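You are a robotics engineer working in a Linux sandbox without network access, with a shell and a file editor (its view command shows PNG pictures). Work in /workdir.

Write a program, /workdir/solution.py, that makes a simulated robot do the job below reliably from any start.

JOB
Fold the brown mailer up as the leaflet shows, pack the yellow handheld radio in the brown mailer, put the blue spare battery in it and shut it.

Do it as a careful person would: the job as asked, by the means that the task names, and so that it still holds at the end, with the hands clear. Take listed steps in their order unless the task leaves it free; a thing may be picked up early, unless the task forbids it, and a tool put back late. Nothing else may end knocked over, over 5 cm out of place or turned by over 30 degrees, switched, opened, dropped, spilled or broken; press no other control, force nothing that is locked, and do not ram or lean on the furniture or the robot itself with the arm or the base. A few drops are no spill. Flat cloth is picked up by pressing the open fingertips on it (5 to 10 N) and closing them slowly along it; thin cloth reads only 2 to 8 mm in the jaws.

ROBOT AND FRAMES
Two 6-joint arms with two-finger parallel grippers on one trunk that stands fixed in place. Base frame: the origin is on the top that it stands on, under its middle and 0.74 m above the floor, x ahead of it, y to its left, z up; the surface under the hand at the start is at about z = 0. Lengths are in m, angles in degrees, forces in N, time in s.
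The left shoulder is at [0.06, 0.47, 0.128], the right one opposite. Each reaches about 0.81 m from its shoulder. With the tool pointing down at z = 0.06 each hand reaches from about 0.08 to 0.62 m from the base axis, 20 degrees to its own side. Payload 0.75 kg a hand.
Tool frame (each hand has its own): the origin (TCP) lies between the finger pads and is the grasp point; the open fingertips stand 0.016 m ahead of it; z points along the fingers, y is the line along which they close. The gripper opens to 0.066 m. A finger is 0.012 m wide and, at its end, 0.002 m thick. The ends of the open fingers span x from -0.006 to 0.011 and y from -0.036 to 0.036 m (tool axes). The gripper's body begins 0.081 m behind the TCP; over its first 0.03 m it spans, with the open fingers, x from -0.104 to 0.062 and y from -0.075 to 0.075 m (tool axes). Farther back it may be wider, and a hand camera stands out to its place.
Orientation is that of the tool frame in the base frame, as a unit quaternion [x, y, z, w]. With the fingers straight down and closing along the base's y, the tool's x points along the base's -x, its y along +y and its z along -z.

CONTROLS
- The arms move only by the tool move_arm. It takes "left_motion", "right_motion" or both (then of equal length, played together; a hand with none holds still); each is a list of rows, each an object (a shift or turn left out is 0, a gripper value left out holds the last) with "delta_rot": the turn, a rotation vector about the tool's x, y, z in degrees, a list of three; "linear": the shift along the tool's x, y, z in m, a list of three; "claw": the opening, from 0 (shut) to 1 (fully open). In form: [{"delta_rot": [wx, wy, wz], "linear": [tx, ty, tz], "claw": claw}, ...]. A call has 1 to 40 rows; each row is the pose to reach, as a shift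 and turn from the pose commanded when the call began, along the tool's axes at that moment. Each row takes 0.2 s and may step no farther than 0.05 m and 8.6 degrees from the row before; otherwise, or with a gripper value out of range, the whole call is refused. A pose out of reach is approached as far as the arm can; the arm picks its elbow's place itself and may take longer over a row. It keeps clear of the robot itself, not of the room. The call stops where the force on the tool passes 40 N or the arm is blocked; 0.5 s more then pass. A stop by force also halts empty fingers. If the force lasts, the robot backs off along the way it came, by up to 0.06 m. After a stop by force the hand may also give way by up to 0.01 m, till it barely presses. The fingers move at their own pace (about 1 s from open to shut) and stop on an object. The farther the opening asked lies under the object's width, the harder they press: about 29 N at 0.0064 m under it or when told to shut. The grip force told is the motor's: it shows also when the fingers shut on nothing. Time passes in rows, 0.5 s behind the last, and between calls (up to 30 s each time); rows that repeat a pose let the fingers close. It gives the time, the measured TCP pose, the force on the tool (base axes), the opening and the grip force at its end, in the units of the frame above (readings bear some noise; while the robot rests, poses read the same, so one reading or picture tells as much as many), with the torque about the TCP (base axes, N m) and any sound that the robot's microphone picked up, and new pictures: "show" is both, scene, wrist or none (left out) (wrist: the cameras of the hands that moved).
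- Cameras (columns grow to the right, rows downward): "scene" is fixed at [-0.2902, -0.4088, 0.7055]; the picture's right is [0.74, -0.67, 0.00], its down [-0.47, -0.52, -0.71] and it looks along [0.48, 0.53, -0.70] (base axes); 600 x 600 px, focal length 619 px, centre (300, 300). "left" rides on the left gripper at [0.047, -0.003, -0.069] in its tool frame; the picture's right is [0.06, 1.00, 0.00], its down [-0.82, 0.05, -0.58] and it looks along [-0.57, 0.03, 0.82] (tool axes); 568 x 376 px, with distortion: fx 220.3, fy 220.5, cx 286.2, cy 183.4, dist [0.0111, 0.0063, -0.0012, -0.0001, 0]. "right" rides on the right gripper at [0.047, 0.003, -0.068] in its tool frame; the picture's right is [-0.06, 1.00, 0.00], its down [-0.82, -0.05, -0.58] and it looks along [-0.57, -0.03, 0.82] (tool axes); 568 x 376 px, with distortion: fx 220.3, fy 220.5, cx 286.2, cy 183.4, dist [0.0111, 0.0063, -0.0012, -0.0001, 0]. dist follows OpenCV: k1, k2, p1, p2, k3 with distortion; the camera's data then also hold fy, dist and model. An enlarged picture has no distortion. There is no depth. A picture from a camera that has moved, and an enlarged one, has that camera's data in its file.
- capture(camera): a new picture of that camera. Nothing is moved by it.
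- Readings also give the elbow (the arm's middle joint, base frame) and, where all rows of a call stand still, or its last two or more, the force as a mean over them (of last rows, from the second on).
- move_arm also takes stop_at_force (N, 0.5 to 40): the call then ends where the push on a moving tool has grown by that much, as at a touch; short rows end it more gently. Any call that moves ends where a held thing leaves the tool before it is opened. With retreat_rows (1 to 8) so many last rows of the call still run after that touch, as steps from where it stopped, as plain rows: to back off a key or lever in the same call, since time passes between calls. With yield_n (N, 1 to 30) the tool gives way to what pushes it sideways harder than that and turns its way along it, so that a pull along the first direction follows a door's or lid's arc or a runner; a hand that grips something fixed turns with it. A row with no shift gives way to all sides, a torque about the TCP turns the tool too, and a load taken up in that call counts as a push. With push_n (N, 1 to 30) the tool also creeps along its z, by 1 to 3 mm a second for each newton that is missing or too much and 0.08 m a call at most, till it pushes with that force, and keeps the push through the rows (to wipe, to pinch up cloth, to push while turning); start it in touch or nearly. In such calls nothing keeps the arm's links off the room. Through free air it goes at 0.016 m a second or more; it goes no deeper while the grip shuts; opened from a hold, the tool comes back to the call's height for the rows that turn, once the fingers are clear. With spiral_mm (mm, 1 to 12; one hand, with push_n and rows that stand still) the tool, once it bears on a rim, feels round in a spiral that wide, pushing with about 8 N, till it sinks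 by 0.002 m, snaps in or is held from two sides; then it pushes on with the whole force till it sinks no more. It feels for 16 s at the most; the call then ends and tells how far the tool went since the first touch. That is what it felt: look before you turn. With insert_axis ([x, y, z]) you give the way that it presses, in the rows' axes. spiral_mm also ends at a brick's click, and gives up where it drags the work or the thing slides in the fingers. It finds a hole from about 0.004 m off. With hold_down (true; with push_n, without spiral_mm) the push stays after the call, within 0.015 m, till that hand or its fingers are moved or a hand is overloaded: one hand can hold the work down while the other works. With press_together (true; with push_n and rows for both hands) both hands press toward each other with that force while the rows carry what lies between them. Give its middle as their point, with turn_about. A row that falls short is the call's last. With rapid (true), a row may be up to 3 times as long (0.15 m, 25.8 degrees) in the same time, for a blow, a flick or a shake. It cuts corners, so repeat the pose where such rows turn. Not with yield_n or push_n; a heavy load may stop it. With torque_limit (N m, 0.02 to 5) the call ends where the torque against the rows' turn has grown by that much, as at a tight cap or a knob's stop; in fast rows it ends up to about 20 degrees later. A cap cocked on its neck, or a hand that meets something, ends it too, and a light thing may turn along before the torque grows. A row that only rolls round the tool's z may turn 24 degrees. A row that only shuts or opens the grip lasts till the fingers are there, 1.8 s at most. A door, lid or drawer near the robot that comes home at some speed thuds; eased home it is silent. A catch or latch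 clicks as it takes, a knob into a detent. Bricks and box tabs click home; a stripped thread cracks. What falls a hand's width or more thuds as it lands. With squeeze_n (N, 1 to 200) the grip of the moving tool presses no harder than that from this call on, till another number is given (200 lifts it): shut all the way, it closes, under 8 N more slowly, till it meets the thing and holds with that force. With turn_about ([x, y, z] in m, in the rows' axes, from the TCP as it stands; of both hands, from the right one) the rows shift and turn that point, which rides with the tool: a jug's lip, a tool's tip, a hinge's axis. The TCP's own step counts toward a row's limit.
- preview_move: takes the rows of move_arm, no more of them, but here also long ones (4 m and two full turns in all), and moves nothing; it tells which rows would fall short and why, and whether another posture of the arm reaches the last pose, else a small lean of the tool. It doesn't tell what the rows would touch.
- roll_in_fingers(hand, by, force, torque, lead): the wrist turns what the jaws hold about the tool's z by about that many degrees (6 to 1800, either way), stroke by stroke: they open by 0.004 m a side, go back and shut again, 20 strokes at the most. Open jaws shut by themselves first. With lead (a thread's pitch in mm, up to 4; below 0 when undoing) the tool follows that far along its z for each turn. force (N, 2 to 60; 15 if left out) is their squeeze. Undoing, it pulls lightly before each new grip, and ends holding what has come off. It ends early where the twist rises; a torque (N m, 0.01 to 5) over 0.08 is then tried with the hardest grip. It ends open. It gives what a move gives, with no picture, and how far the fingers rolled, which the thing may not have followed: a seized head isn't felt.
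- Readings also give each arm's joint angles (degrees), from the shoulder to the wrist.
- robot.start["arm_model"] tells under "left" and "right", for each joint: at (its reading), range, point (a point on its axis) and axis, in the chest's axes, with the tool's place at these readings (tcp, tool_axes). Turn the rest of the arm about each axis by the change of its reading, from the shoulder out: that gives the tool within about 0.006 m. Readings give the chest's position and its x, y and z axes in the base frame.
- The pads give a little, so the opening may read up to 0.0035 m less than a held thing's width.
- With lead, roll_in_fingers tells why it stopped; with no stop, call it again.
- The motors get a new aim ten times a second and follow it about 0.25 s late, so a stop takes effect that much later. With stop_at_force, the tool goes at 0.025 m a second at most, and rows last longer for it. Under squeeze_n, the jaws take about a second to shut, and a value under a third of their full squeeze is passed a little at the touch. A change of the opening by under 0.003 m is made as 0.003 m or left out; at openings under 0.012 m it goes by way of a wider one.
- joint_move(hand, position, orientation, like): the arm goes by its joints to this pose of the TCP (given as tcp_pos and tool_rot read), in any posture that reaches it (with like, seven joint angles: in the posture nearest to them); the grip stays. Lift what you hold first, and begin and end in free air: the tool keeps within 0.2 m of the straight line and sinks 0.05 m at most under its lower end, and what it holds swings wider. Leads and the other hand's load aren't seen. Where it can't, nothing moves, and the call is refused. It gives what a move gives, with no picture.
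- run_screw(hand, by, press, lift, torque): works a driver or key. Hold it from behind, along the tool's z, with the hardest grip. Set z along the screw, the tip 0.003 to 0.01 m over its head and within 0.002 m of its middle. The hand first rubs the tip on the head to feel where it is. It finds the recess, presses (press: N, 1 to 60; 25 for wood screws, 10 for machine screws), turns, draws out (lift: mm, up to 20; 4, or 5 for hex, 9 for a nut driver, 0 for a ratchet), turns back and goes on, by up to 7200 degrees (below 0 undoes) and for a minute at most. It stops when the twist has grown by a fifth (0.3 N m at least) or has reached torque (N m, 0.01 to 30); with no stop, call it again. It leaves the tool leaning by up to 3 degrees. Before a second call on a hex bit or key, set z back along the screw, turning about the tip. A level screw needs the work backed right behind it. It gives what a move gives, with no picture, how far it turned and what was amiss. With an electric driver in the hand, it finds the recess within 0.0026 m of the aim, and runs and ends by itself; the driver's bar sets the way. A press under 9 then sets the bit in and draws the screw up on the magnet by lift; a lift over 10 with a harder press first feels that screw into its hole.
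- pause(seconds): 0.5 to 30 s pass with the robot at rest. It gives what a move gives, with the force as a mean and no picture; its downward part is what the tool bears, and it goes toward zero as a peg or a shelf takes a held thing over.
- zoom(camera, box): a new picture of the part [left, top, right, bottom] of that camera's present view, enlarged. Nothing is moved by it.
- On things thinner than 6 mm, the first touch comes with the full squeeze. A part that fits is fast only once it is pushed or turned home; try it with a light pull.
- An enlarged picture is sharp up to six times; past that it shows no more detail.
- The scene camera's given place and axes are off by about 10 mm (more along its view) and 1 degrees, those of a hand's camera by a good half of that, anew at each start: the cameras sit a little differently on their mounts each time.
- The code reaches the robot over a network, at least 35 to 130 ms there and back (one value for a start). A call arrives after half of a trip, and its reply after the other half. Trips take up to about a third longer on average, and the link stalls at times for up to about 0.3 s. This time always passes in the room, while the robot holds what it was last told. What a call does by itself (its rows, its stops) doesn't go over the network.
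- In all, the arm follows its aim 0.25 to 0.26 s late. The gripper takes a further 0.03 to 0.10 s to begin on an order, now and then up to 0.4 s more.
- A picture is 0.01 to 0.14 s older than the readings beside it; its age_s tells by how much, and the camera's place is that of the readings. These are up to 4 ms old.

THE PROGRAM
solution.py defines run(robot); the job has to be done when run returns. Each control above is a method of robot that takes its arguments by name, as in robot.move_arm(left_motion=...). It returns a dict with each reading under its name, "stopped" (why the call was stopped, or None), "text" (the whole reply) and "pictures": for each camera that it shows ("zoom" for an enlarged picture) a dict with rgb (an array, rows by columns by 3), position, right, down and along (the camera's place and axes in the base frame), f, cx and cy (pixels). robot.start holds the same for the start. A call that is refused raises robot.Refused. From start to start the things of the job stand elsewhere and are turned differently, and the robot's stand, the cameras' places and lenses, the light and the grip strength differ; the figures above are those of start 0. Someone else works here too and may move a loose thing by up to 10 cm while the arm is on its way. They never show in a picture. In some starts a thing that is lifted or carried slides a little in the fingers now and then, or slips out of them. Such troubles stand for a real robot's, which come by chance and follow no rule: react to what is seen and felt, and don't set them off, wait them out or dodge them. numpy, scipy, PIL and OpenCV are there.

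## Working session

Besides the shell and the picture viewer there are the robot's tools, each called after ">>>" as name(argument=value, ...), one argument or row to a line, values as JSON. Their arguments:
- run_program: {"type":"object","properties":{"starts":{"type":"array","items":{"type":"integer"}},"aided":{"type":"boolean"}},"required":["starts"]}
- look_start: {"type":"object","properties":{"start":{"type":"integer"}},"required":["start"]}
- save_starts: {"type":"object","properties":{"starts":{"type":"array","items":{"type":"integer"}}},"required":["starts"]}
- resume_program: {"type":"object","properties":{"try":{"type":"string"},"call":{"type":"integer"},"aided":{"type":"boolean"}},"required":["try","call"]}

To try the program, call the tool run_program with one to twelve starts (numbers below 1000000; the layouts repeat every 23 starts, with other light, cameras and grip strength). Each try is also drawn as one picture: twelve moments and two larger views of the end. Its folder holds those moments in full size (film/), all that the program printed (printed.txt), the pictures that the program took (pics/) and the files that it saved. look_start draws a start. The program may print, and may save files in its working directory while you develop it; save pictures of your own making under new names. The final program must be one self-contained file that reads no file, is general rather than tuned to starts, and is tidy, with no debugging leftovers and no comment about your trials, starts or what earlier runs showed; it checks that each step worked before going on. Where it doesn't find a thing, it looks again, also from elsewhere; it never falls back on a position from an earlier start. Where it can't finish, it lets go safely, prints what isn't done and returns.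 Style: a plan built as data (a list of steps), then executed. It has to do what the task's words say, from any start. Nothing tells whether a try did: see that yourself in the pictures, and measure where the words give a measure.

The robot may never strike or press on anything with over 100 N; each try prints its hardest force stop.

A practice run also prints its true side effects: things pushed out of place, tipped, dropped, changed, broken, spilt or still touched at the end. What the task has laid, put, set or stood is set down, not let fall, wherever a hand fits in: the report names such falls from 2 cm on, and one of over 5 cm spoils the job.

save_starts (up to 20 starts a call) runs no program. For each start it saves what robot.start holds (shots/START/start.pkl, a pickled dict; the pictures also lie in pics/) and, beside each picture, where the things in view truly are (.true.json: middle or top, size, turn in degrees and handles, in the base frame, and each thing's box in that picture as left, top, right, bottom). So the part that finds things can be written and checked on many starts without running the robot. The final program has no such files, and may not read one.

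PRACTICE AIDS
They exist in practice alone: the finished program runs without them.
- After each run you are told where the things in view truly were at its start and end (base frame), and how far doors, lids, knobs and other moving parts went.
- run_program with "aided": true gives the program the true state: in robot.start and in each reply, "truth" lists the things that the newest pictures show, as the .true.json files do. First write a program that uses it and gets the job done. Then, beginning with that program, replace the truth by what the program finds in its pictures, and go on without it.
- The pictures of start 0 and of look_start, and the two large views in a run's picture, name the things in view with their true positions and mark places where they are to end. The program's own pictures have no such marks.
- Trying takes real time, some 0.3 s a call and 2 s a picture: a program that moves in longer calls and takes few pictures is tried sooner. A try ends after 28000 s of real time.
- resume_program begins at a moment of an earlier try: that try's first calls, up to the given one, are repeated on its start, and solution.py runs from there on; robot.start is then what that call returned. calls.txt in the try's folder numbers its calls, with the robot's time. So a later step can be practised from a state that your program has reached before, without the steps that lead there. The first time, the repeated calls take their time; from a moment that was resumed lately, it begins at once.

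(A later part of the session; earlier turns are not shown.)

```bash
cd /workdir && cat src/20_mailer.py src/40_cell.py
```

```text
# ---------------------------------------------------------------- the mailer
# Its own frame: u from the front wall to the lid, v to the left, z up from the table (mm).

CARD = 3.0
HALF_U, HALF_V, WALL = 54.0, 90.9, 65.0
EAR_V, WING_V, LID, SPINE, INNER = 87.4, 79.6, 104.5, 6.6, 62.4
SLOTS = [[(a, s * 81.7), (b, s * 81.7), (b, s * 86.2), (a, s * 86.2)]
         for s in (1, -1) for a, b in ((16.8, 39.6), (-39.6, -16.8))]


def die_cut():
    """Each panel of the flat blank: parent, a point of its crease, the way it lies from there, outline."""
    across = lambda half: half + [(u, -v) for u, v in half[::-1]]
    along = lambda half: half + [(-u, v) for u, v in half[::-1]]
    panels = {
        "floor": (None, None, None, across([(-54, 90.9), (54, 90.9)])),
        "front": ("floor", (-54, 0), (-1, 0), across([(-54, 87.4), (-118.8, 87.4), (-118.8, 11), (-113.3, 9.6),
                                                      (-109.3, 5.6), (-107.8, 0.1)])),
        "back": ("floor", (54, 0), (1, 0), across([(54, 87.4), (119, 87.4)])),
        "lid": ("back", (119, 0), (1, 0), across([(119, 79.6), (223.5, 79.6)])),
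        "tuck": ("lid", (223.5, 0), (1, 0), across([(223.5, 75.4), (261.5, 75.4), (269.2, 73.9), (275.6, 69.5),
                                                    (280, 63.1), (281.5, 55.4)])),
    }
    ear = [(57, 87.4), (57, 133), (60.9, 137), (100.9, 137), (114.9, 112.3), (116.7, 87.4)]
    for hand, s in SIDE.items():
        for name, parent, v, outline in (
                ("front ear", "front", 87.4, [(-u, v) for u, v in ear]),
                ("back ear", "back", 87.4, ear),
                ("wing", "lid", 79.6, [(121.8, 79.6), (123, 89.4), (126.2, 98), (133.1, 108.4), (141.3, 116.8),
                                       (152.7, 126.3), (165.4, 135.4), (196.9, 135.4), (216.8, 79.6)]),
                ("outer", "floor", 90.9, along([(54, 90.9), (55.2, 96.7), (55.2, 155.9)])),
                ("spine", f"{hand} outer", 155.9, along([(51.2, 155.9), (51, 162.5)])),
                ("inner", f"{hand} spine", 162.5, along([(51, 162.5), (48.4, 224.9), (38.6, 224.9), (36.8, 228),
                                                         (19.5, 228), (18, 224.9)]))):
            panels[f"{hand} {name}"] = (parent, (0, s * v), (0, s), [(u, s * v) for u, v in outline])
    return panels


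PANELS = die_cut()
NAMES = list(PANELS)


def inside(points, outline):
    """Which of these plane points lie within a polygon."""
    a = np.asarray(outline, float)
    b = np.roll(a, -1, 0)
    x, y = points[:, :1], points[:, 1:2]
    crossing = a[:, 0] + (y - a[:, 1]) * (b[:, 0] - a[:, 0]) / (b[:, 1] - a[:, 1] + 1e-12)
    return (((a[:, 1] > y) != (b[:, 1] > y)) & (x < crossing)).sum(1) % 2 == 1


def edge_samples(step=3.5):
    """Points along the panels' edges, with their outward directions and their panels."""
    points, normals, owners = [], [], []
    for index, outline, sense in [(i, p[3], 1) for i, p in enumerate(PANELS.values())] + [(0, s, -1) for s in SLOTS]:
        corners = np.array(outline, float)
        sense *= np.sign(cv2.contourArea(corners.astype(np.float32), True))
        for a, b in zip(corners, np.roll(corners, -1, 0)):
            length = np.linalg.norm(b - a)
            count = int(length / step) if length > 5 else 0
            for k in range(count):
                points.append(a + (b - a) * (k + 0.5) / count)
                normals.append(sense * vec(b[1] - a[1], a[0] - b[0]) / length)
                owners.append(index)
    flat = lambda rows, z: np.c_[rows, np.full(len(rows), z)]
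    return flat(points, CARD / 2), flat(normals, 0), np.array(owners)


EDGE_POINTS, EDGE_NORMALS, EDGE_OWNERS = edge_samples()
CORNERS = np.array([(u, v, CARD / 2) for panel in PANELS.values() for u, v in panel[3]])
CORNER_OWNERS = np.array([index for index, panel in enumerate(PANELS.values()) for _ in panel[3]])


class Mailer:
    """Where the mailer lies (x, y, turn) and how far each crease is folded."""

    def __init__(self):
        self.place = np.zeros(3)
        self.folds = np.zeros(len(NAMES))

    def __getitem__(self, name):
        return self.folds[NAMES.index(name)]

    def __setitem__(self, name, angle):
        self.folds[NAMES.index(name)] = angle

    @property
    def rise(self):
        """The lid's angle to the table behind the box."""
        return self["back"] + self["lid"]

    @property
    def R(self):
        return spin(self.place[2] * EZ)

    def at(self, u, v, z):
        return vec(*self.place[:2], 0) + self.R @ vec(u, v, z)

    def local(self, point):
        return self.R.T @ (point - self.at(0, 0, 0))

    def frames(self):
        """For each panel the turn and the shift that take it from the flat blank to where it is."""
        turns, shifts = [self.R], [self.at(0, 0, 0)]
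        for (parent, point, way, _), angle in zip(list(PANELS.values())[1:], self.folds[1:]):
            fold, pivot = spin(angle * vec(way[1], -way[0], 0)), vec(*point, CARD / 2)
            index = NAMES.index(parent)
            shifts.append(shifts[index] + turns[index] @ (pivot - fold @ pivot))
            turns.append(turns[index] @ fold)
        return np.array(turns), np.array(shifts)

    def corners(self):
        turns, shifts = self.frames()
        return np.einsum("nij,nj->ni", turns[CORNER_OWNERS], CORNERS) + shifts[CORNER_OWNERS]

    def range_along(self, eye, rays):
        """At which multiple of each ray from the eye the card is first met."""
        nearest = np.full(len(rays), np.inf)
        for name, turn, shift in zip(NAMES, *self.frames()):
            origin, way = turn.T @ (eye - shift), rays @ turn
            share = (np.copysign(CARD / 2, origin[2] - CARD / 2) + CARD / 2 - origin[2]) / (way[:, 2] + 1e-12)
            spots = origin[:2] + share[:, None] * way[:, :2]
            hit = (share > 0) & inside(spots, PANELS[name][3])
            for slot in SLOTS if name == "floor" else ():
                hit &= ~inside(spots, slot)
            nearest = np.where(hit, np.minimum(nearest, share), nearest)
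        return nearest


# ---------------------------------------------------------------- the work cell

class Cell:
    """The rig, what is known of the mailer, and the ways of looking at it and taking hold of it."""

    ZERO_SPREAD = (1.5, 0.6, 0.6, 3.5, 2.0, 4.0)
    MOUNT_SPREAD = (6, 6, 8, 0.5, 0.5, 0.5)
    SCENE_SPREAD = (7, 7, 12, 0.7, 0.7, 0.7)
    GAZES = ((0, 0, 330, 20, 10, 0), (0, 30, 260, 10, -15, -50), (30, 30, 250, 35, 15, 45),
             (-40, 110, 190, 0, -10, 30), (40, 100, 190, 30, 20, -30), (-40, 60, 190, 30, -20, 0))

    def __init__(self, robot):
        self.rig = Rig(robot)
        self.arms = self.rig.arms
        self.mailer = Mailer()
        self.scene_mount = np.zeros(6)
        self.agreement = 0.0
        self.fast = set()               # the panels that the side walls' tabs have made fast

    # Way points

    def tip(self, spot, azimuth, tilt=0.0, slant=0.0, camera=-1, claw=0.0, finger=0, force=(0, 0, 0)):
        """A way point, in the mailer's frame, for the tip of one finger or for the middle between both.

        The fingers close along the azimuth; finger 1 is the one on that side, finger -1 the other. The wrist tilts
        toward the azimuth and slants to the left of it, and the camera is to its left (1) or right (-1).
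        """
        R = self.mailer.R @ spin(azimuth * EZ) @ spin(tilt * EY) @ spin(-slant * EX) @ axes(-EZ, camera * EX)
        at = vec(0, camera * finger * (OPENING / 2 * claw + 1), TIP)
        return Way(self.mailer.at(*spot) - R @ at, R, claw, self.mailer.R @ np.asarray(force, float), at)

    def grip(self, spot, along, camera, claw=0.0, force=(0, 0, 0)):
        """A way point, in the mailer's frame, with the fingertips at a spot, pointing along, and the camera to one side."""
        R = self.mailer.R @ axes(along, np.cross(along, camera))
        return Way(self.mailer.at(*spot) - TIP * R[:, 2], R, claw, self.mailer.R @ np.asarray(force, float))

    def aside(self, hand):
        return Way(vec(270, 380 * SIDE[hand], 220), axes(-EZ, EY))

    def gaze(self, hand, target, distance, lean, pitch, yaw):
        """A way point from which the hand's camera sees the target above the fingers."""
        R = spin(yaw * EZ) @ spin(-SIDE[hand] * lean * EX) @ spin(pitch * EY) @ axes(-EZ, EY)
        return Way(target - R @ (vec(47, 0, -69) + distance * vec(-sin(20), 0, cos(20))), R, claw=1)

    def post(self, hand):
        """A way point clear of the mailer on the hand's own side, looking at it."""
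        side, mailer = SIDE[hand], self.mailer
        tall = [side * (y - mailer.place[1]) + 65 for _, y, z in mailer.corners() if z > 150]
        spot = mailer.R.T @ vec(max(0, 210 - mailer.place[0]), side * max([150] + tall), 170)
        return self.tip(spot, 180 - mailer.place[2], 0, -side * 12, -side, claw=1)

    # Looking

    def view(self, camera):
        picture = self.rig.call("capture", camera=camera)["pictures"][camera]
        return View(picture, self.arms.get(camera), self.scene_mount)

    def calibrate(self):
        """Find the blank, then both arms' joint zeros and the cameras' mounts from views of it."""
        rig, mailer = self.rig, self.mailer
        for hand in HANDS:
            rig.jump(hand, self.aside(hand))
        scene = self.view("scene")
        mailer.place[:] = search_blank([scene], range(-180, 180, 4))
        everything, all_views = loose(self.scene_mount, self.SCENE_SPREAD), [scene]
        fit([scene], mailer, loose(mailer.place, (30, 30, 5)) + everything, (10, 8, 5, 3))
        place = mailer.place.copy()
        for hand, arm in self.arms.items():
            unknowns, views = loose(arm.zero, self.ZERO_SPREAD) + loose(arm.mount, self.MOUNT_SPREAD), []
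            for dx, dy, distance, lean, pitch, yaw in self.GAZES:
                target = vec(place[0] + 70 + dx, place[1] + SIDE[hand] * dy, 0)
                rig.move({hand: [self.gaze(hand, target, distance, lean, pitch, SIDE[hand] * yaw)]}, speed=150, rest=2)
                views.append(self.view(hand))
                if len(views) == 1:
                    mailer.place[:] = search_blank(views, place[2] + np.arange(-12, 13, 3))
                fit(views, mailer, loose(mailer.place, (12, 12, 1.5)) + unknowns,
                    (30, 30, 20, 12, 8, 4) if len(views) < 4 else (15, 8, 4), np.r_[place, np.zeros(12)])
            rig.move({hand: [self.aside(hand)]}, speed=150)
            everything += unknowns
            all_views += views
            place = mailer.place.copy() if hand == "left" else place
        edges = fit(all_views, mailer, loose(mailer.place, (20, 20, 3)) + everything,
                    (25, 15, 8, 5, 3, 3), np.r_[place, np.zeros(30)])
        self.agreement = min(e.agreeing().sum() / max(1, e.expected) for e in edges)

    def calibrated(self):
        """Whether every view of the blank has agreed with the others."""
        return self.agreement > 0.3

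    def look(self, *panels):
        """Measure the mailer's place, the folds that are still free to move, and the folds of these panels."""
        mailer = self.mailer
        views = [self.view(hand) for hand, arm in self.arms.items() if not arm.held] + [self.view("scene")]
        panels = [name for name in NAMES if name in (*panels, "front", "back", "lid") and name not in self.fast]
        spreads = [10 if name in panels else 0.1 if name in self.fast else 1 for name in NAMES]
        unknowns = loose(mailer.place, (5, 5, 2)) + loose(mailer.folds, spreads)[1:]
        fit(views, mailer, unknowns, (20, 12, 8, 4, 3))
        if Outline(views, mailer).search(panels):
            fit(views, mailer, unknowns, (20, 12, 8, 4, 3))

    def folded(self, least):
        """Whether each of these panels is seen to be folded at least so far."""
        self.look(*least)
        return all(self.mailer[name] >= angle for name, angle in least.items())

    def near(self, place, distance, turn):
        off = self.mailer.place - place
        return np.hypot(*off[:2]) < distance and abs(off[2]) < turn

    def placed(self, place):
        self.look()
        return self.near(place, 30, 18)

    # Taking hold and letting go

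    def approach(self, ways):
        """Bring hands from free air to just short of these way points."""
        self.rig.swing({hand: [way.back(70), way.back(12)] for hand, way in ways.items()})

    def leave(self, hands, clear=70):
        """Draw hands back along their fingers."""
        self.rig.move({hand: [self.arms[hand].goal.back(0), self.arms[hand].goal.back(clear)] for hand in hands}, speed=200)

    def retire(self, *hands):
        """Let go and stand clear."""
        for hand in hands:
            self.release(hand)
        self.rig.swing({hand: [self.post(hand)] for hand in hands}, rest=1)

    def bear_down(self, hand, way):
        """Press on the mailer with the shut fingers."""
        arm = self.arms[hand]
        self.rig.swing({hand: [way.back(90), way.back(15)]})
        self.rig.move({hand: [way.back(0), way.but(force=-6 * EZ)]}, speed=50, rest=1)
        self.rig.move({hand: [way.but(arm.miss()[2] * EZ)]})
        arm.hold("floor")

    def take(self, hand, panel, way_to, claw=0.5, thickness=CARD):
        """Look from just short of a panel, then pinch it at the way point that way_to gives."""
        if self.arms[hand].held == panel:
            return
        self.release(hand)
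        self.rig.swing({hand: [way_to().back(100).but(claw=claw)]}, rest=1)
        self.look(panel)
        way = way_to().but(claw=claw, force=(0, 0, 0))
        self.rig.move({hand: [way.back(50)]}, speed=200)
        self.rig.move({hand: [way, way.but(claw=0)]}, speed=60, rest=3)
        self.pinched(hand, panel, thickness)

    def pinched(self, hand, thing, thickness=CARD):
        """Check by their opening that the shut fingers have this thing between them."""
        arm, least = self.arms[hand], max(1, thickness - 5)
        if not least < arm.width < thickness + 3:
            raise Failed(f"the {hand} hand did not get the {thing}; its fingers stand {arm.width:.0f} mm apart")
        arm.hold(thing, least)

    def release(self, hand):
        arm = self.arms[hand]
        if arm.held:
            way = arm.goal.back(0)
            opened = way.but(claw=0.35 if arm.least > 0 else None)
            arm.hold()
            self.rig.move({hand: [way, opened, opened, opened.back(85)]}, speed=150)

    def slide(self, hand, goal):
        """Slide the mailer to a place with the hand that holds it."""
        if self.near(goal, 5, 2):
            return
        mailer, way, path = self.mailer, self.arms[hand].goal, []
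        begin, origin, turned = mailer.place.copy(), mailer.at(0, 0, 0), mailer.R
        for share, bearing in ((0, 0), (0.25, 0), (0.5, 0), (0.75, 0), (1, 0), (1, 1)):
            mailer.place[:] = begin + share * (goal - begin)
            turn = mailer.R @ turned.T
            path.append(Way(mailer.at(0, 0, 0) + turn @ (way.p - origin), turn @ way.R, way.claw,
                            bearing * turn @ way.force, way.at))
        self.rig.move({hand: path}, speed=90)

    def withdraw(self):
        """From wherever the hands are: open them on the card, draw them out and raise them. A load stays in its hand."""
        self.rig.halt()
        for hand, arm in self.arms.items():
            if arm.held not in LOADS:
                arm.hold()
            way = arm.goal.but(claw=None if arm.held else max(0.35, arm.goal.claw))
            try:
                self.rig.move({hand: [way, way, way.back(70)]})
            except Failed:
                self.rig.halt()
        for hand, arm in self.arms.items():
            out = arm.goal.p[:2] - arm.points[0, :2]
            spot = arm.points[0, :2] + out * min(1, 420 / np.linalg.norm(out))
            self.rig.swing({hand: [Way(vec(*spot, 240), axes(-EZ, arm.goal.R[:, 1]))]})

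    def recover(self):
        """Get the hands clear and see afresh how the mailer lies."""
        self.withdraw()
        x, y, _ = self.mailer.place
        free = [hand for hand, arm in self.arms.items() if not arm.held]
        targets = {hand: vec(max(x, 150) + 50, SIDE[hand] * max(SIDE[hand] * y + 30, -80), 50) for hand in free}
        self.rig.swing({hand: [self.gaze(hand, target, 300, 20, 0, 0)] for hand, target in targets.items()}, rest=2)
        self.look()
        self.retire(*free)
```

```bash
cd /workdir && cat src/50_fold.py
```

```text
# ---------------------------------------------------------------- folding the box

class Hinge:
    """A crease along the table: a point of it, and the azimuth in which its panel lies when flat."""

    def __init__(self, u, v, azimuth):
        self.point, self.out = vec(u, v, CARD / 2), heading(azimuth)
        self.azimuth = azimuth

    def turned(self, angle, vector):
        return spin(angle * np.cross(self.out, EZ)) @ vector

    def at(self, angle, radius, off=0.0):
        """The point at this radius, and this far off the panel's middle on its outer side."""
        return self.point + self.turned(angle, radius * self.out - off * EZ)

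    def push(self, angle, force):
        return self.turned(angle, force * EZ)


class Folder(Cell):
    """The moves that make a box of the blank. Card springs back, so each crease is bent past square and held a while."""

    front_grip = (0, 0)

    def drag(self, goal):
        """Slide the flat blank to a place with a fingertip of each hand on it."""
        mailer, rig, u = self.mailer, self.rig, 85

        def fingers():
            return {hand: self.tip((u, side * 100, CARD + 0.5), 180 - mailer.place[2], 0, 10 - side * 12, -side, force=-6 * EZ)
                    for hand, side in SIDE.items()}

        first = fingers()
        self.approach(first)
        rig.settle(HANDS)
        rig.move({hand: [way.back(0), way] for hand, way in first.items()}, speed=50)
        begin, paths = mailer.place.copy(), {hand: [] for hand in HANDS}
        for share in np.linspace(0, 1, 5)[1:]:
            mailer.place[:] = begin + share * (goal - begin)
            for hand, way in fingers().items():
                paths[hand].append(way)
        rig.move(paths, speed=70, rest=1)
        left, right = (self.arms[hand].point(first[hand].at) for hand in HANDS)
        mailer.place[2] = np.degrees(np.arctan2(*(left - right)[1::-1])) - 90
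        mailer.place[:2] = ((left + right) / 2 - mailer.R @ vec(u, 0, 0))[:2]
        self.leave(HANDS)
        self.retire(*HANDS)

    def crack(self, hand, hinge, radius, preload, begin, end, camera=-1):
        """Lift a panel that lies nearly flat by the grip of a finger pad on its edge, while the other hand holds the mailer.

        Returns the function that gives the finger's way point at a fold, and so far beyond the edge.
        """
        def edge(fold, beyond=0.0, force=(0, 0, 0)):
            return self.tip(hinge.at(fold, radius, 0.8) + (beyond + 1) * hinge.out, hinge.azimuth, 11, 0, camera, 1, 1, force)

        rig, other, out = self.rig, OTHER[hand], self.mailer.R @ hinge.out
        holder, begin = self.arms[other].goal, max(0, begin - 3)
        self.approach({hand: edge(begin, 7)})
        rig.settle([hand])
        down = (5 if begin * radius < 200 else 0) * EZ
        rig.move({hand: [edge(begin, 6, -down)] * 2 + [edge(begin, -1, -push * hinge.out - down) for push in (3, preload)],
                  other: [holder] * 3 + [holder.but(force=holder.force + out * preload / 4)]}, speed=35, rest=1)
        self.mailer.place[:2] += out[:2] * (out @ self.arms[hand].miss())
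        rig.move({hand: [edge(fold, 0, hinge.turned(fold, 2 * EZ - preload * (1 - (fold / end) ** 2 / 3) * hinge.out))
                         for fold in np.linspace(begin, end, 6)]}, speed=70)
        return edge

    # Front wall

    def pinch_front(self, hand, angle, force=(0, 0, -10)):
        """The fingers on both faces of the front wall, the wrist slanting to the hand's own side."""
        side, (v, slant) = SIDE[hand], self.front_grip
        spot = Hinge(-HALF_U, side * v, 180).at(angle, 24 + slant / 3)
        return self.tip(spot, 180, 90 - angle, -side * slant, -side, 0, 0, force)

    def lean_front(self, hand, angles, weight=10, **options):
        self.mailer["front"] = angles[-1]
        self.rig.move({hand: [self.pinch_front(hand, angle, -weight * EZ) for angle in angles]}, **options)

    def hold_front(self, hand, v=50, slant=20):
        """Pinch the front wall from above and hold it upright."""
        if self.arms[hand].held == "front":
            return
        if self.arms[OTHER[hand]].held == "front":
            self.retire(*HANDS)
        self.front_grip = v, slant
        self.take(hand, "front", lambda: self.pinch_front(hand, self.mailer["front"]))
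        self.lean_front(hand, [90 if self.fast else 86], rest=1)

    def bring(self, hand, place, *grip):
        """Slide the mailer to a place by its front wall."""
        self.hold_front(hand, *grip)
        self.slide(hand, place)

    def scoop_front(self):
        """Get the left hand's outer finger under the front wall, lift the wall and shut the fingers on it."""
        mailer, rig, hinge = self.mailer, self.rig, Hinge(-HALF_U, 25, 180)
        holder = self.tip((36, -5, CARD + 0.5), -35, 30, force=-14 * EZ)
        self.bear_down("right", holder)
        if mailer["front"] < 6:
            holder = self.arms["right"].goal
            edge = self.crack("left", Hinge(-HALF_U, 22, 180), 64.8, 13, mailer["front"], 38)
            rig.move({"left": [edge(38), edge(30, 22)], "right": [holder]})
            mailer["front"] = 8
            if not self.folded({"front": 4}):
                raise Failed("the front wall still lies flat")

        def finger(angle, radius, off=0.0, tilt=31, claw=1.0, force=0.0):
            return self.tip(hinge.at(angle, radius, off), 180, tilt, 0, -1, claw, 1, hinge.push(angle, force))

        if self.arms["left"].goal.p[2] > 100:
            self.approach({"left": finger(12, 84)})
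        path = [finger(12, 84), finger(1, 75), finger(1, 62)]
        path += [finger(angle, radius, 2.5, tilt, claw, 1.5) for angle, radius, tilt, claw in (
            (20, 55, 31, 1), (32, 52, 31, 0.9), (45, 50, 31, 0.75), (60, 48, 31, 0.6), (72, 36, 22, 0.45), (80, 24, 10, 0.3))]
        rig.move({"left": path}, speed=70)
        self.front_grip = 25, 0
        self.lean_front("left", [80], 0, rest=2)
        self.pinched("left", "front")
        self.release("right")

    def raise_front(self):
        if self.mailer["front"] < 55:
            self.scoop_front()
        self.hold_front("left", 25, 0)
        self.rig.swing({"right": [self.tip((260, -40, 80), 0, 11, claw=1, finger=1)]})
        self.lean_front("left", (95, 110, 125, 139, 145), 4, rest=1)
        self.rig.call("pause", seconds=4)
        self.lean_front("left", [95])

    # Back wall, which is steered by the lid

    def hold_floor(self):
        """Bear down on the floor with the left hand, close to the back wall."""
        arm = self.arms["left"]
        if arm.held == "front":
            self.lean_front("left", [84])
        if arm.held != "floor":
            self.release("left")
            self.bear_down("left", self.tip((38, 40, CARD + 0.5), 180, 14, claw=0.1, force=-16 * EZ))

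    def lift_lid(self, place):
        """Crease the lid so that it stands off the table and can be pinched."""
        hinge, mailer = Hinge(HALF_U + WALL, -25, 0), self.mailer

        def finger(angle, radius, claw, force=0.0):
            return self.tip(hinge.at(angle, radius, 1), 0, 11, -angle / 5, -1, claw, 1, hinge.turned(angle, (-force, 0, 1)))

        if not self.near(place, 8, 4):
            self.bring("left", place, 25, 0)
        self.hold_floor()
        self.rig.swing({"right": [finger(0, 160, 1).back(85)]}, rest=1)
        self.look()
        begin = max(0, mailer.rise)
        self.crack("right", hinge, 162.5, 9, begin, 16 + begin / 2)
        mailer["lid"] = 80
        self.rig.move({"right": [finger(angle, 161, claw, force) for angle, claw, force in (
            (30, 1, 7), (45, 1, 6), (60, 0.8, 5), (73, 0.6, 5), (86, 0.5, 5))]}, rest=2)
        mailer["lid"] = 36
        self.rig.move({"right": [finger(70, 168, 0.6), finger(50, 185, 0.8), finger(40, 200, 1)]}, speed=150, rest=1)

    def lid_lifted(self):
        self.look()
        return self.mailer.rise > 22

    def pinch_lid(self, back, rise, force=(0, 0, 0)):
        """The right hand's fingers on both faces of the lid, reaching in over its corner."""
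        spot = Hinge(HALF_U, -42, 0).at(back, WALL) + 62 * vec(cos(rise), 0, sin(rise))
        return self.tip(spot, 0, min(48, 90 - rise), -40, -1, 0, 0, force)

    def hold_lid(self):
        mailer, arm = self.mailer, self.arms["right"]
        if arm.held == "lid":
            return
        self.rig.swing({"right": [self.pinch_lid(mailer["back"], max(45, mailer.rise)).back(115).but(claw=1)]}, rest=1)
        self.look("tuck")
        way = self.pinch_lid(mailer["back"], mailer.rise)
        mailer["lid"] = max(mailer.rise, 50) - mailer["back"]
        self.rig.move({"right": [way.back(100).but(claw=1), way.but(claw=0.7), self.pinch_lid(mailer["back"], mailer.rise)]},
                      speed=100, rest=2)
        self.pinched("right", "lid")

    def steer_back(self, steps, **options):
        """Move the back wall by the pinched lid through steps of wall angle, lid's rise, push on the wall, and weight."""
        hinge, mailer = Hinge(HALF_U, 0, 0), self.mailer
        forces = [hinge.push(back, push) - weight * hinge.turned(back, EX) for back, _, push, weight in steps]
        paths = {"right": [self.pinch_lid(back, rise, force) for (back, rise, _, _), force in zip(steps, forces)]}
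        if self.arms["left"].held == "front":
            mailer["front"] = 87
            paths["left"] = [self.pinch_front("left", 87, (-force[0] / 2, 0, -10)) for force in forces]
        mailer["back"], mailer["lid"] = steps[-1][0], steps[-1][1] - steps[-1][0]
        self.rig.move(paths, speed=70, **options)

    def raise_back(self, place):
        mailer = self.mailer
        if not self.near(place, 12, 5):
            self.bring("left", place, 25, 0)
        if mailer["back"] < 25:
            self.hold_floor()
            self.hold_lid()
            self.steer_back(((12, 52, 6, -2), (35, 56, 6, -2), (58, 60, 6, -1), (80, 62, 6, 0)), rest=1)
            self.steer_back(((62, 60, 2, 0), (48, 56, 0, 2)))
        self.hold_front("left")
        self.hold_lid()
        self.steer_back(((65, 60, 3, 2), (85, 60, 6, 2), (105, 58, 7, 2), (122, 52, 7, 2), (138, 44, 7, 2)), rest=1)
        self.rig.call("pause", seconds=5)
        self.steer_back(((120, 44, 4, 2), (100, 44, 2, 1), (76, 42, 0, 0)))
        self.release("right")
        mailer["back"], mailer["lid"] = 71, -47
        self.rig.swing({"right": [self.tip((130, -220, 170), 0, 10, -25)]}, rest=1)

    # Ears

    def fold_front_ear(self, hand, place):
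        """Sweep the front ear on this hand's side in."""
        side, name, mailer = SIDE[hand], f"{hand} front ear", self.mailer
        hinge, yaw, lean = Hinge(-HALF_U, side * EAR_V, 180), 25 * (hand == "left"), 20

        def finger(angle, force=0.0, spare=0):
            inward = hinge.push(mailer["front"], 1)
            way, normal = side * cos(angle) * EY + sin(angle) * inward, side * sin(angle) * EY - cos(angle) * inward
            off = np.interp(angle, (0, 90, 160), (12, 6, 8))
            spot = hinge.at(mailer["front"], 19) + 38 * way + (off + spare) * normal
            return self.tip(spot, side * (90 + yaw), lean * cos(yaw), -side * lean * sin(yaw), -side, force=-force * normal)

        self.bring(OTHER[hand], place)
        self.rig.swing({hand: [finger(0, spare=10).back(100)]}, rest=1)
        self.look(name)
        self.rig.move({hand: [finger(0, spare=10).back(55)]}, speed=200)
        mailer[name] = 150
        sweep = [finger(angle, 2) for angle in np.linspace(8, 156 if hand == "left" else 146, 8)]
        self.rig.move({hand: [finger(0, spare=10)] + sweep}, speed=70, rest=1)
        self.rig.call("pause", seconds=3)
        mailer[name] = 90
        self.rig.move({hand: [finger(angle) for angle in (135, 110, 75)] + [finger(75).back(80)]}, speed=120, rest=1)

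    def pinch_ear(self, hand, back, angle, claw=0.0, force=(0, 0, 0), deep=False):
        """The fingers on both faces of the back ear on this hand's side, slanting away from the lid's wing."""
        side = SIDE[hand]
        hinge = Hinge(HALF_U, side * EAR_V, 0)
        up, way = hinge.turned(back, EX), side * cos(angle) * EY + sin(angle) * hinge.push(back, 1)
        radius, out, slant = (24, 30, 12) if deep else (34, 34, np.interp(angle, (10, 90), (36, 0)))
        return self.grip(hinge.at(back, radius) + out * way, -cos(slant) * up - sin(slant) * way, way, claw, force)

    def fold_back_ear(self, hand, place):
        """Take the back ear between the fingers and turn it in."""
        mailer, rig, name = self.mailer, self.rig, f"{hand} back ear"
        self.bring(OTHER[hand], place)
        self.take(hand, name, lambda: self.pinch_ear(hand, mailer["back"], mailer[name]), 0.45)
        angles = np.linspace(max(0, mailer[name]), 90, 6)
        mailer[name] = 90
        rig.move({hand: [self.pinch_ear(hand, 74 + angle / 9, angle, 0.09) for angle in angles]})
        mailer[name] = 155
        rig.move({hand: [self.pinch_ear(hand, 85, angle) for angle in (90, 90, 110, 130, 145, 158)]}, rest=1)
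        rig.call("pause", seconds=4)
        mailer[name] = 90
        rig.move({hand: [self.pinch_ear(hand, back, angle) for back, angle in ((85, 135), (82, 112), (76, 90))]})
        self.release(hand)

    # Side walls, each of outer wall, spine and inner wall

    def note_side(self, hand, folds):
        for name, angle in zip(("outer", "spine", "inner"), folds):
            self.mailer[f"{hand} {name}"] = angle

    def side_spot(self, side, folds, radius, off):
        """A point by the inner side wall at these three folds, and the side's crease."""
        hinge, (outer, spine, inner) = Hinge(0, side * HALF_V, side * 90), np.cumsum(folds)
        along = WALL * hinge.turned(outer, hinge.out) + SPINE * hinge.turned(spine, hinge.out)
        return along + hinge.at(inner, radius, off), hinge

    def pinch_side(self, hand, height, claw=0.0, weight=0.0):
        side = SIDE[hand]
        return self.tip((0, side * (HALF_V - SPINE / 2), height), side * 90, 0, 0, -side, claw, 0, -weight * EZ)

    def hold_side(self, hand):
        """Pinch a finished side wall."""
        self.take(hand, f"{hand} outer", lambda: self.pinch_side(hand, 35), thickness=SPINE + CARD)
        self.rig.move({hand: [self.pinch_side(hand, 35, 0, 8)]}, rest=1)

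    def lift_side(self, hand, place):
        """Crease the inner wall so that it stays off the table, get under its edge, and lift the whole side by it."""
        side, other, mailer, rig = SIDE[hand], OTHER[hand], self.mailer, self.rig

        def finger(outer, inner, force=0.0, beyond=0.0):
            spot, hinge = self.side_spot(side, (outer, (inner - outer) / 2, (inner - outer) / 2), INNER + beyond, 1.5)
            way = self.tip(spot, side * 90, 20, 0, -side, 1, 1, hinge.turned((outer + inner) / 2, force * (EZ / 3 - hinge.out)))
            return way.back(-10).but(force=way.force)

        if self.fast:
            self.hold_side(other)
            self.slide(other, place)
            self.retire(hand)
            self.look()
        else:
            if not self.near(place, 8, 4):
                self.bring(hand, place)
            self.retire(*HANDS)
            self.look()
            self.bear_down(other, self.tip((0, -side * 42, CARD + 0.5), -side * 90, 5, 0, side, force=-13 * EZ))
        begin = max(0, sum(mailer[f"{hand} {name}"] for name in ("outer", "spine", "inner")))
        edge = self.crack(hand, Hinge(0, side * (HALF_V + WALL), side * 90), SPINE + INNER, 12, min(begin, 30), 50, -side)
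        rig.move({hand: [edge(50), edge(42, 16), finger(0, 22, 0, 22), finger(0, 11, 0, 12), finger(0, 12, 3)]}, speed=80)
        self.note_side(hand, (70, 22, 8))
        rig.move({hand: [finger(*step) for step in ((8, 32, 4), (22, 48, 4), (38, 65, 4), (54, 82, 3), (70, 100, 3))]},
                 speed=110, rest=1)
        self.note_side(hand, (33, 14, 0))
        rig.move({hand: [finger(55, 78, 0, 12), finger(45, 62, 0, 30), finger(40, 52, 0, 48)]}, speed=150, rest=1)
        if not self.fast:
            self.release(other)

    def roller(self, hand, folds, radius, tilt, gap, force):
        """The inner finger pushing the inner side wall at these folds; the outer one, given a gap, backs the outer wall."""
        side, gape = SIDE[hand], max(0, 110 - tilt - sum(folds))
        spot, hinge = self.side_spot(side, folds, INNER - (INNER - radius) * cos(gape), 2.5 + (INNER - radius) * sin(gape))
        width = 0 if gap is None else (HALF_V + 1.5 + gap - side * spot[1]) / cos(tilt) - 1
        return self.tip(spot, side * 90, tilt, 0, -side, width / OPENING, -1, hinge.push(sum(folds), force))

    def stand_back(self, hand, back):
        """Hold the back wall at this angle by its folded ear, unless a finished side holds it."""
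        if not self.fast:
            self.take(hand, f"{hand} back ear", lambda: self.pinch_ear(hand, self.mailer["back"], 90, deep=True), 0.45)
            self.mailer["back"] = min(back, 90)
            self.rig.move({hand: [self.pinch_ear(hand, back, 90, force=-3 * EZ, deep=True)]}, speed=50, rest=1)

    def roll_side(self, hand):
        """Stand the outer wall up, roll the inner wall over the ears, and stroke it down so that its tabs find their slots."""
        rig, other, out = self.rig, OTHER[hand], self.mailer.R @ (SIDE[hand] * EY)
        if self.fast:
            self.hold_side(other)
        self.stand_back(other, 80)
        path = [self.roller(hand, *step) for step in (
            ((30, 2, 10), 36, 22, None, 1.5), ((45, 4, 13), 34, 25, None, 1.5), ((62, 7, 18), 27, 28, None, 1.5),
            ((78, 10, 23), 19, 30, None, 2), ((91, 12, 28), 13, 30, None, 2))]
        rig.move({hand: [path[0].back(0).but(35 * out + 30 * EZ), path[0].back(0).but(22 * out)]}, speed=150)
        self.note_side(hand, (91, 12, 28))
        rig.move({hand: path}, speed=70)
        self.stand_back(other, 91)
        for steps in ([((91, 25, 34), 13, 30, 9, 8)], [((91, 45, 36), 15, 30, 6, 9)], [((91, 62, 37), 19, 28, 4, 8)],
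                      [((91, 80, 36), 30, 22, 3, 5), ((90, 88, 48), 44, 14, 3, 4)],
                      [((90, 90, 61), 57, 6, 2, 2), ((90, 90, 70), 59, 0, 2, 2)]):
            self.note_side(hand, steps[-1][0])
            rig.move({hand: [self.roller(hand, *step) for step in steps]}, speed=70, rest=1)
        rig.move({hand: [self.pinch_side(hand, 10)]}, speed=30, rest=5)
        if self.arms[hand].width > SPINE + CARD + 3:
            raise Failed(f"the {hand} inner wall is not down")
        rig.move({hand: [self.pinch_side(hand, z, 0, weight) for z, weight in ((10, 0), (10, 0), (8, 10), (5, 17))]},
                 speed=30, rest=1, squeeze_n=10)
        self.note_side(hand, (90, 85, 95))
        rig.move({hand: [self.pinch_side(hand, z, claw) for z, claw in ((5, 0), (5, 0.4), (95, 0.4))]}, speed=150, squeeze_n=200)
        self.retire(other)

    def lock_side(self, hand):
        """Roll a side over, then press on top of the doubled wall till its two tabs have clicked home."""
        side, rig = SIDE[hand], self.rig
        top = lambda z, weight=0: self.tip((0, side * (HALF_V - 5), z), 180, 0, 0, -side, 0.8, 0, -weight * EZ)
        clicks = rig.clicks
        self.roll_side(hand)
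        rig.swing({hand: [top(95), top(78)]})
        rig.settle([hand])
        for weight in (16, 22):
            rig.move({hand: [top(69), top(69, weight)]}, speed=40, rest=4)
            if rig.clicks >= clicks + 2:
                break
        rig.move({hand: [top(69), top(95)]}, speed=150)
        self.retire(hand)

    def locked(self, hand):
        """Whether this side stands by itself; it then holds the walls and its ears square."""
        panels = [f"{hand} {name}" for name in ("outer", "spine", "inner", "front ear", "back ear")]
        if not self.folded({panels[0]: 80, panels[1]: 0, panels[2]: 0}):
            return False
        for name in panels + ["front", "back"]:
            self.mailer["lid"] += (self.mailer[name] - 90) * (name == "back")
            self.mailer[name] = 90
            self.fast.add(name)
        return True
```

```bash
cd /workdir && cat src/30_vision.py src/35_items.py
```

```text
# ---------------------------------------------------------------- pictures

class View:
    """A picture, the calibrated place of its camera, and its colours relative to the green table top."""

    def __init__(self, picture, arm=None, mount=None):
        self.rgb = np.asarray(picture["rgb"])
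        self.lens = {key: picture[key] for key in ("f", "fy", "cx", "cy", "dist") if key in picture}
        self.arm, self.mount = arm, arm.mount if arm else mount
        self.p = 1e3 * np.array(picture["position"], float)
        self.R = Rotation.from_matrix(np.c_[picture["right"], picture["down"], picture["along"]]).as_matrix()
        if arm:
            self.q = arm.q.copy()
            p, R = arm.chain(self.q)[:2]
            self.p, self.R = R.T @ (self.p - p), R.T @ self.R
        smooth = cv2.GaussianBlur(self.rgb.astype(np.float32), (0, 0), 0.7) + 3
        self.light = smooth.mean(2)
        red, green = np.log(smooth[..., 0] / smooth[..., 1]), np.log(smooth[..., 1] / smooth[..., 2])
        top = (red < -0.06) & (green > 0) & (green - red > 0.2) & (self.light > 35)
        cast = (np.median(red[top]), np.median(green[top])) if top.sum() > 1000 else (-0.18, 0.15)
        self.red, self.green = red - cast[0], green - cast[1]
        self.table = (self.red < 0.1) & (np.abs(self.green) < 0.13) & (self.light > 22)
        self.card = (self.red > 0.25) & (self.red < 0.6) & (self.green > 0.04) & (self.green < 0.42) & (self.light > 25)
        self.brown = smooth[..., 0] * np.exp(-cast[0] - 0.18) - 0.5 * (smooth[..., 1] + smooth[..., 2])

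    def camera(self):
        p, R = self.p + self.R @ self.mount[:3], self.R @ spin(self.mount[3:])
        if self.arm:
            tcp, tool = self.arm.chain(self.q + self.arm.zero)[:2]
            p, R = tcp + tool @ p, tool @ R
        return p, R

    def project(self, points, camera=None):
        """Pixel positions of base-frame points; those behind the camera come far outside the picture."""
        p, R = camera or self.camera()
        local = (points - p) @ R
        depth = np.maximum(local[..., 2], 1.0)
        x, y = local[..., 0] / depth, local[..., 1] / depth
        k1, k2, p1, p2, k3 = self.lens.get("dist", np.zeros(5))
        r2 = np.minimum(x * x + y * y, 4)
        gain = 1 + r2 * (k1 + r2 * (k2 + r2 * k3))
        x, y = x * gain + 2 * p1 * x * y + p2 * (r2 + 2 * x * x), y * gain + p1 * (r2 + 2 * y * y) + 2 * p2 * x * y
        pixels = np.stack([self.lens["cx"] + self.lens["f"] * x,
                           self.lens["cy"] + self.lens.get("fy", self.lens["f"]) * y], -1)
        return np.where(local[..., 2:] > 20, pixels, -1e4)

    def holds(self, pixels, margin=0):
        height, width = self.light.shape
        return (pixels > margin).all(-1) & (pixels[..., 0] < width - margin) & (pixels[..., 1] < height - margin)

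    @staticmethod
    def sample(image, pixels):
        return map_coordinates(image.astype(np.float32), [pixels[..., 1] - 0.5, pixels[..., 0] - 0.5], order=1)


class Edges:
    """The mailer's edges that a view should show against the table, and where it does show them."""

    def __init__(self, view, mailer, reach):
        self.view, self.mailer = view, mailer
        camera = view.camera()
        turns, shifts = (part[EDGE_OWNERS] for part in mailer.frames())
        placed = lambda flat: np.einsum("nij,nj->ni", turns, flat) + shifts
        rays = camera[0] - placed(EDGE_POINTS)
        facing = np.einsum("ni,ni->n", turns[:, :, 2], rays) / np.linalg.norm(rays, axis=1)
        flat = EDGE_POINTS + np.sign(facing)[:, None] * EZ * CARD / 2
        pixels = view.project(placed(flat), camera)
        outward = view.project(placed(flat + EDGE_NORMALS), camera) - pixels
        normals = view.project(placed(flat + np.cross(EDGE_NORMALS, EZ)), camera) - pixels
        normals = normals[:, ::-1] * (1, -1) / (np.linalg.norm(normals, axis=1, keepdims=True) + 1e-9)
        scale = (normals * outward).sum(1)
        normals *= np.sign(scale)[:, None]
        keep = np.flatnonzero(view.holds(pixels, 5) & (np.abs(facing) > 0.15))
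        meets = lambda mm: mailer.range_along(camera[0], placed(flat + mm * EDGE_NORMALS)[keep] - camera[0])
        keep = keep[(meets(-0.5) > 0.99) & np.isinf(meets(3.5))]
        narrow = np.isfinite(meets(9))
        if reach > 8:
            keep, narrow = keep[~narrow], narrow[~narrow]
        self.expected = len(keep)
        shift, found = self.search(pixels[keep], normals[keep], reach, narrow)
        keep = keep[found]
        self.flat, self.owners, self.normals = flat[keep], EDGE_OWNERS[keep], normals[keep]
        self.seen = pixels[keep] + shift[found, None] * self.normals

    def search(self, pixels, normals, reach, narrow):
        """Along each normal, the nearest good step from card to something else."""
        steps = np.arange(-reach - 10, reach + 10.01, 0.5)
        lines = pixels[:, None] + steps[None, :, None] * normals[:, None]
        total = lambda image: np.pad(np.cumsum(self.view.sample(image, lines), 1), ((0, 0), (1, 0)))
        card, table, brown = total(self.view.card), total(self.view.table), self.view.sample(self.view.brown, lines)
        k = np.arange(20, len(steps) - 20)
        drop = (brown[:, k - 1] - brown[:, k + 1]) * self.view.holds(lines[:, k], 3)
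        on_card = (card[:, k - 2] - card[:, k - 10]) / 8 > 0.7
        on_table = ((table[:, k + 20] - table[:, k + 3]) / 17 > 0.35) | (narrow[:, None] & (drop > 3))
        score = drop * on_card * on_table * (1 - 0.5 * np.abs(steps[k]) / reach)
        rows, best = np.arange(len(pixels)), score.argmax(1)
        found = (score[rows, best] > 1) & (best > 0) & (best < len(k) - 1)
        best = np.clip(best, 1, len(k) - 2)
        a, b, c = drop[rows, best - 1], drop[rows, best], drop[rows, best + 1]
        return steps[k][best] + 0.5 * np.clip(0.5 * (a - c) / (a - 2 * b + c - 1e-6), -1, 1), found

    def misfit(self, frames=None):
        turns, shifts = frames or self.mailer.frames()
        points = np.einsum("nij,nj->ni", turns[self.owners], self.flat) + shifts[self.owners]
        return ((self.view.project(points) - self.seen) * self.normals).sum(1)

    def agreeing(self):
        return np.abs(self.misfit()) < 1.5


def fit(views, mailer, unknowns, reaches, centres=None):
    """Adjust the unknowns, given as (array, index, spread), till the mailer's edges lie where the views show them."""
    get = lambda: np.array([array[index] for array, index, _ in unknowns])
    spread = np.array([s for _, _, s in unknowns], float)
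    centres = get() if centres is None else centres

    def misfit(values):
        for (array, index, _), value in zip(unknowns, values):
            array[index] = value
        frames = mailer.frames()
        return np.concatenate([e.misfit(frames) for e in edges])

    for reach in reaches:
        edges = [Edges(view, mailer, reach) for view in views]
        values = get()
        base = misfit(values)
        J = np.array([(misfit(values + 0.01 * e) - base) / 0.01 for e in np.eye(len(values))]).T
        step = np.zeros(len(values))
        for _ in range(5):
            weight = 1 / (1 + ((base + J @ step) / (0.15 * reach)) ** 2) / (0.4 * reach) ** 2
            information = J.T @ (J * weight[:, None]) + np.diag(spread ** -2)
            step = -np.linalg.solve(information, J.T @ (weight * base) + (values - centres) / spread ** 2)
        misfit(values + step)
    return edges


def loose(array, spreads):
    return [(array, index, spread) for index, spread in enumerate(spreads)]


class Outline:
    """How much more card than table (mm2) the views show where the mailer is taken to be."""

    def __init__(self, views, mailer):
        self.mailer, self.layers = mailer, []
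        for view in views:
            p, R = view.camera()
            evidence = cv2.resize((1.0 * view.card - view.table).astype(np.float32), None, fx=0.5, fy=0.5, interpolation=cv2.INTER_AREA)
            area = (2 * np.linalg.norm(mailer.at(0, 0, 0) - p) / view.lens["f"]) ** 2
            self.layers.append((view, p, R, area * evidence))
        self.best = self.score()

    def score(self):
        corners, total = self.mailer.corners(), 0.0
        for view, p, R, evidence in self.layers:
            ahead = np.maximum(0, 21 - (corners - p) @ R[:, 2])
            pixels = np.round(8 * view.project(corners + ahead[:, None] * R[:, 2], (p, R)) - 8).astype(np.int32)
            mask = np.zeros(evidence.shape, np.uint8)
            for outline in np.split(pixels, np.flatnonzero(np.diff(CORNER_OWNERS)) + 1):
                cv2.fillPoly(mask, [outline], 1, shift=4)
            total += evidence[mask > 0].sum()
        return total

    def try_steps(self, array, steps, gain):
        """Take the best of these changes to the mailer's place or folds, if it gains enough."""
        before, scores = array.copy(), []
        for step in steps:
            array[:] = before + step
            scores.append(self.score())
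        better = max(scores) > self.best + gain
        array[:] = before + better * steps[np.argmax(scores)]
        self.best = max(scores) if better else self.best
        return better

    def search(self, panels):
        """Move the mailer and bend these panels as far as the views plainly ask for it. Tells whether they do."""
        mailer, first = self.mailer, self.best
        for _ in range(8):
            moved = False
            for size in (40, 20, 10, 5):
                moved |= self.try_steps(mailer.place, size * np.r_[np.diag((1, 1, 0.4)), -np.diag((1, 1, 0.4))], 1000)
            for name in panels:
                bend = 1.0 * (np.array(NAMES) == name)
                ways = [bend, bend - (np.array(NAMES) == "lid")] if name == "back" else [bend]
                angles = np.arange(-70, 91, 8) if name == "lid" else np.arange(0, 121, 8)
                moved |= self.try_steps(mailer.folds, [way * (angle - mailer[name]) for way in ways for angle in angles], 600)
            if not moved:
                break
        return self.best > first


def search_blank(views, turns):
    """The place at which the flat blank best covers the card that the views show."""
    cell, half = 4.0, 85
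    grid = np.stack([*np.meshgrid(np.arange(-400, 800, cell), np.arange(-500, 700, cell)), np.full((300, 300), CARD)], -1)
    evidence = np.zeros(grid.shape[:2], np.float32)
    for view in views:
        evidence += view.sample(1.0 * view.card - view.table, view.project(grid))
    best = (-np.inf, None)
    for turn in turns:
        shape = np.zeros((2 * half + 1, 2 * half + 1), np.uint8)
        for panel in PANELS.values():
            corners = np.array(panel[3]) @ spin(turn * EZ)[:2, :2].T / cell + half
            cv2.fillPoly(shape, [np.round(16 * corners).astype(np.int32)], 1, shift=4)
        pattern = 2 * shape.astype(np.float32) - cv2.dilate(shape, np.ones((11, 11), np.uint8))
        _, score, _, (column, row) = cv2.minMaxLoc(cv2.matchTemplate(evidence, pattern, cv2.TM_CCORR))
        if score > best[0]:
            best = score, vec(*grid[row + half, column + half, :2], turn)
    return best[1]


# ---------------------------------------------------------------- the things to pack

class Item:
    """A flat thing with a coloured rim: its body's size, the rim's width, and how far it sticks out at its head."""

    def __init__(self, name, size, rim, head, tint):
        self.name, self.size, self.rim, self.head, self.tint = name, vec(*size), rim, head, tint
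        along, across = np.meshgrid(*(np.arange(-half - 5.5, half + 6) for half in self.size[:2] / 2))
        self.spots = np.c_[along.ravel(), across.ravel()]
        depth = (self.size[:2] / 2 - np.abs(self.spots)).min(1)
        self.band, self.margin = (depth > 0) & (depth < rim), depth < -1
        self.weights = self.band / self.band.sum() - self.margin / self.margin.sum()

    def laid(self, place, z, spots=None):
        """Points of the top face when the body's middle and its head's azimuth are at this place."""
        flat = place[:2] + (self.spots if spots is None else spots) @ spin(place[2] * EZ)[:2, :2].T
        return np.c_[flat, np.full(len(flat), z)]

    def find(self, view, floor, middle, reach):
        """Where a view shows it lying at this height within reach of a point: x, y and azimuth, or None."""
        cell, z, camera = 2.0, floor + self.size[2], view.camera()
        colour = np.clip(self.tint(view), 0, 1).astype(np.float32)
        shown = lambda image, points: view.sample(image, view.project(points, camera))
        half = int(np.hypot(*self.size[:2]) / 2 / cell) + 5
        steps = cell * np.arange(-int(reach / cell) - half, int(reach / cell) + half + 1)
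        grid = np.stack([*np.meshgrid(middle[0] + steps, middle[1] + steps), np.full((len(steps),) * 2, z)], -1)
        evidence, best = shown(colour, grid), (-np.inf, None)
        for turn in range(0, 180, 5):
            pattern = np.zeros((2 * half + 1,) * 2, np.float32)
            columns, rows = np.round(self.laid(vec(0, 0, turn), 0)[:, :2].T / cell).astype(int) + half
            np.add.at(pattern, (rows, columns), self.weights)
            _, score, _, (column, row) = cv2.minMaxLoc(cv2.matchTemplate(evidence, pattern, cv2.TM_CCORR))
            if score > best[0]:
                best = score, vec(*grid[row + half, column + half, :2], turn)
        result = minimize(lambda place: -shown(colour, self.laid(place, z)) @ self.weights, best[1], method="Nelder-Mead",
                          options={"initial_simplex": best[1] + 2 * np.eye(4, 3), "xatol": 0.1, "fatol": 1e-3})
        place, self.score = result.x, -result.fun
        if self.score < 0.22:
            return None
        keys = self.spots[(np.abs(self.spots[:, 0] + 13) < 3) & (np.abs(self.spots[:, 1]) < 14)]
        if shown(view.light, self.laid(place, z, keys)).mean() < shown(view.light, self.laid(place, z, -keys)).mean():
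            place[2] -= 180
        return place

    def on_table(self, view, place):
        around = self.laid(place, 0, 1.3 * self.spots[self.margin])
        return view.sample(view.table, view.project(around)).mean() > 0.6


BOARD = 10.0
RADIO = Item("radio", (93, 49, 22), 4, 32, lambda view: np.minimum((view.green - 0.3) / 0.5, view.red / 0.2))
BATTERY = Item("battery", (72, 44, 17), 5, 0, lambda view: (-view.green - 0.35) / 0.25 * (view.light > 20))
LOADS = (RADIO.name, BATTERY.name)
```

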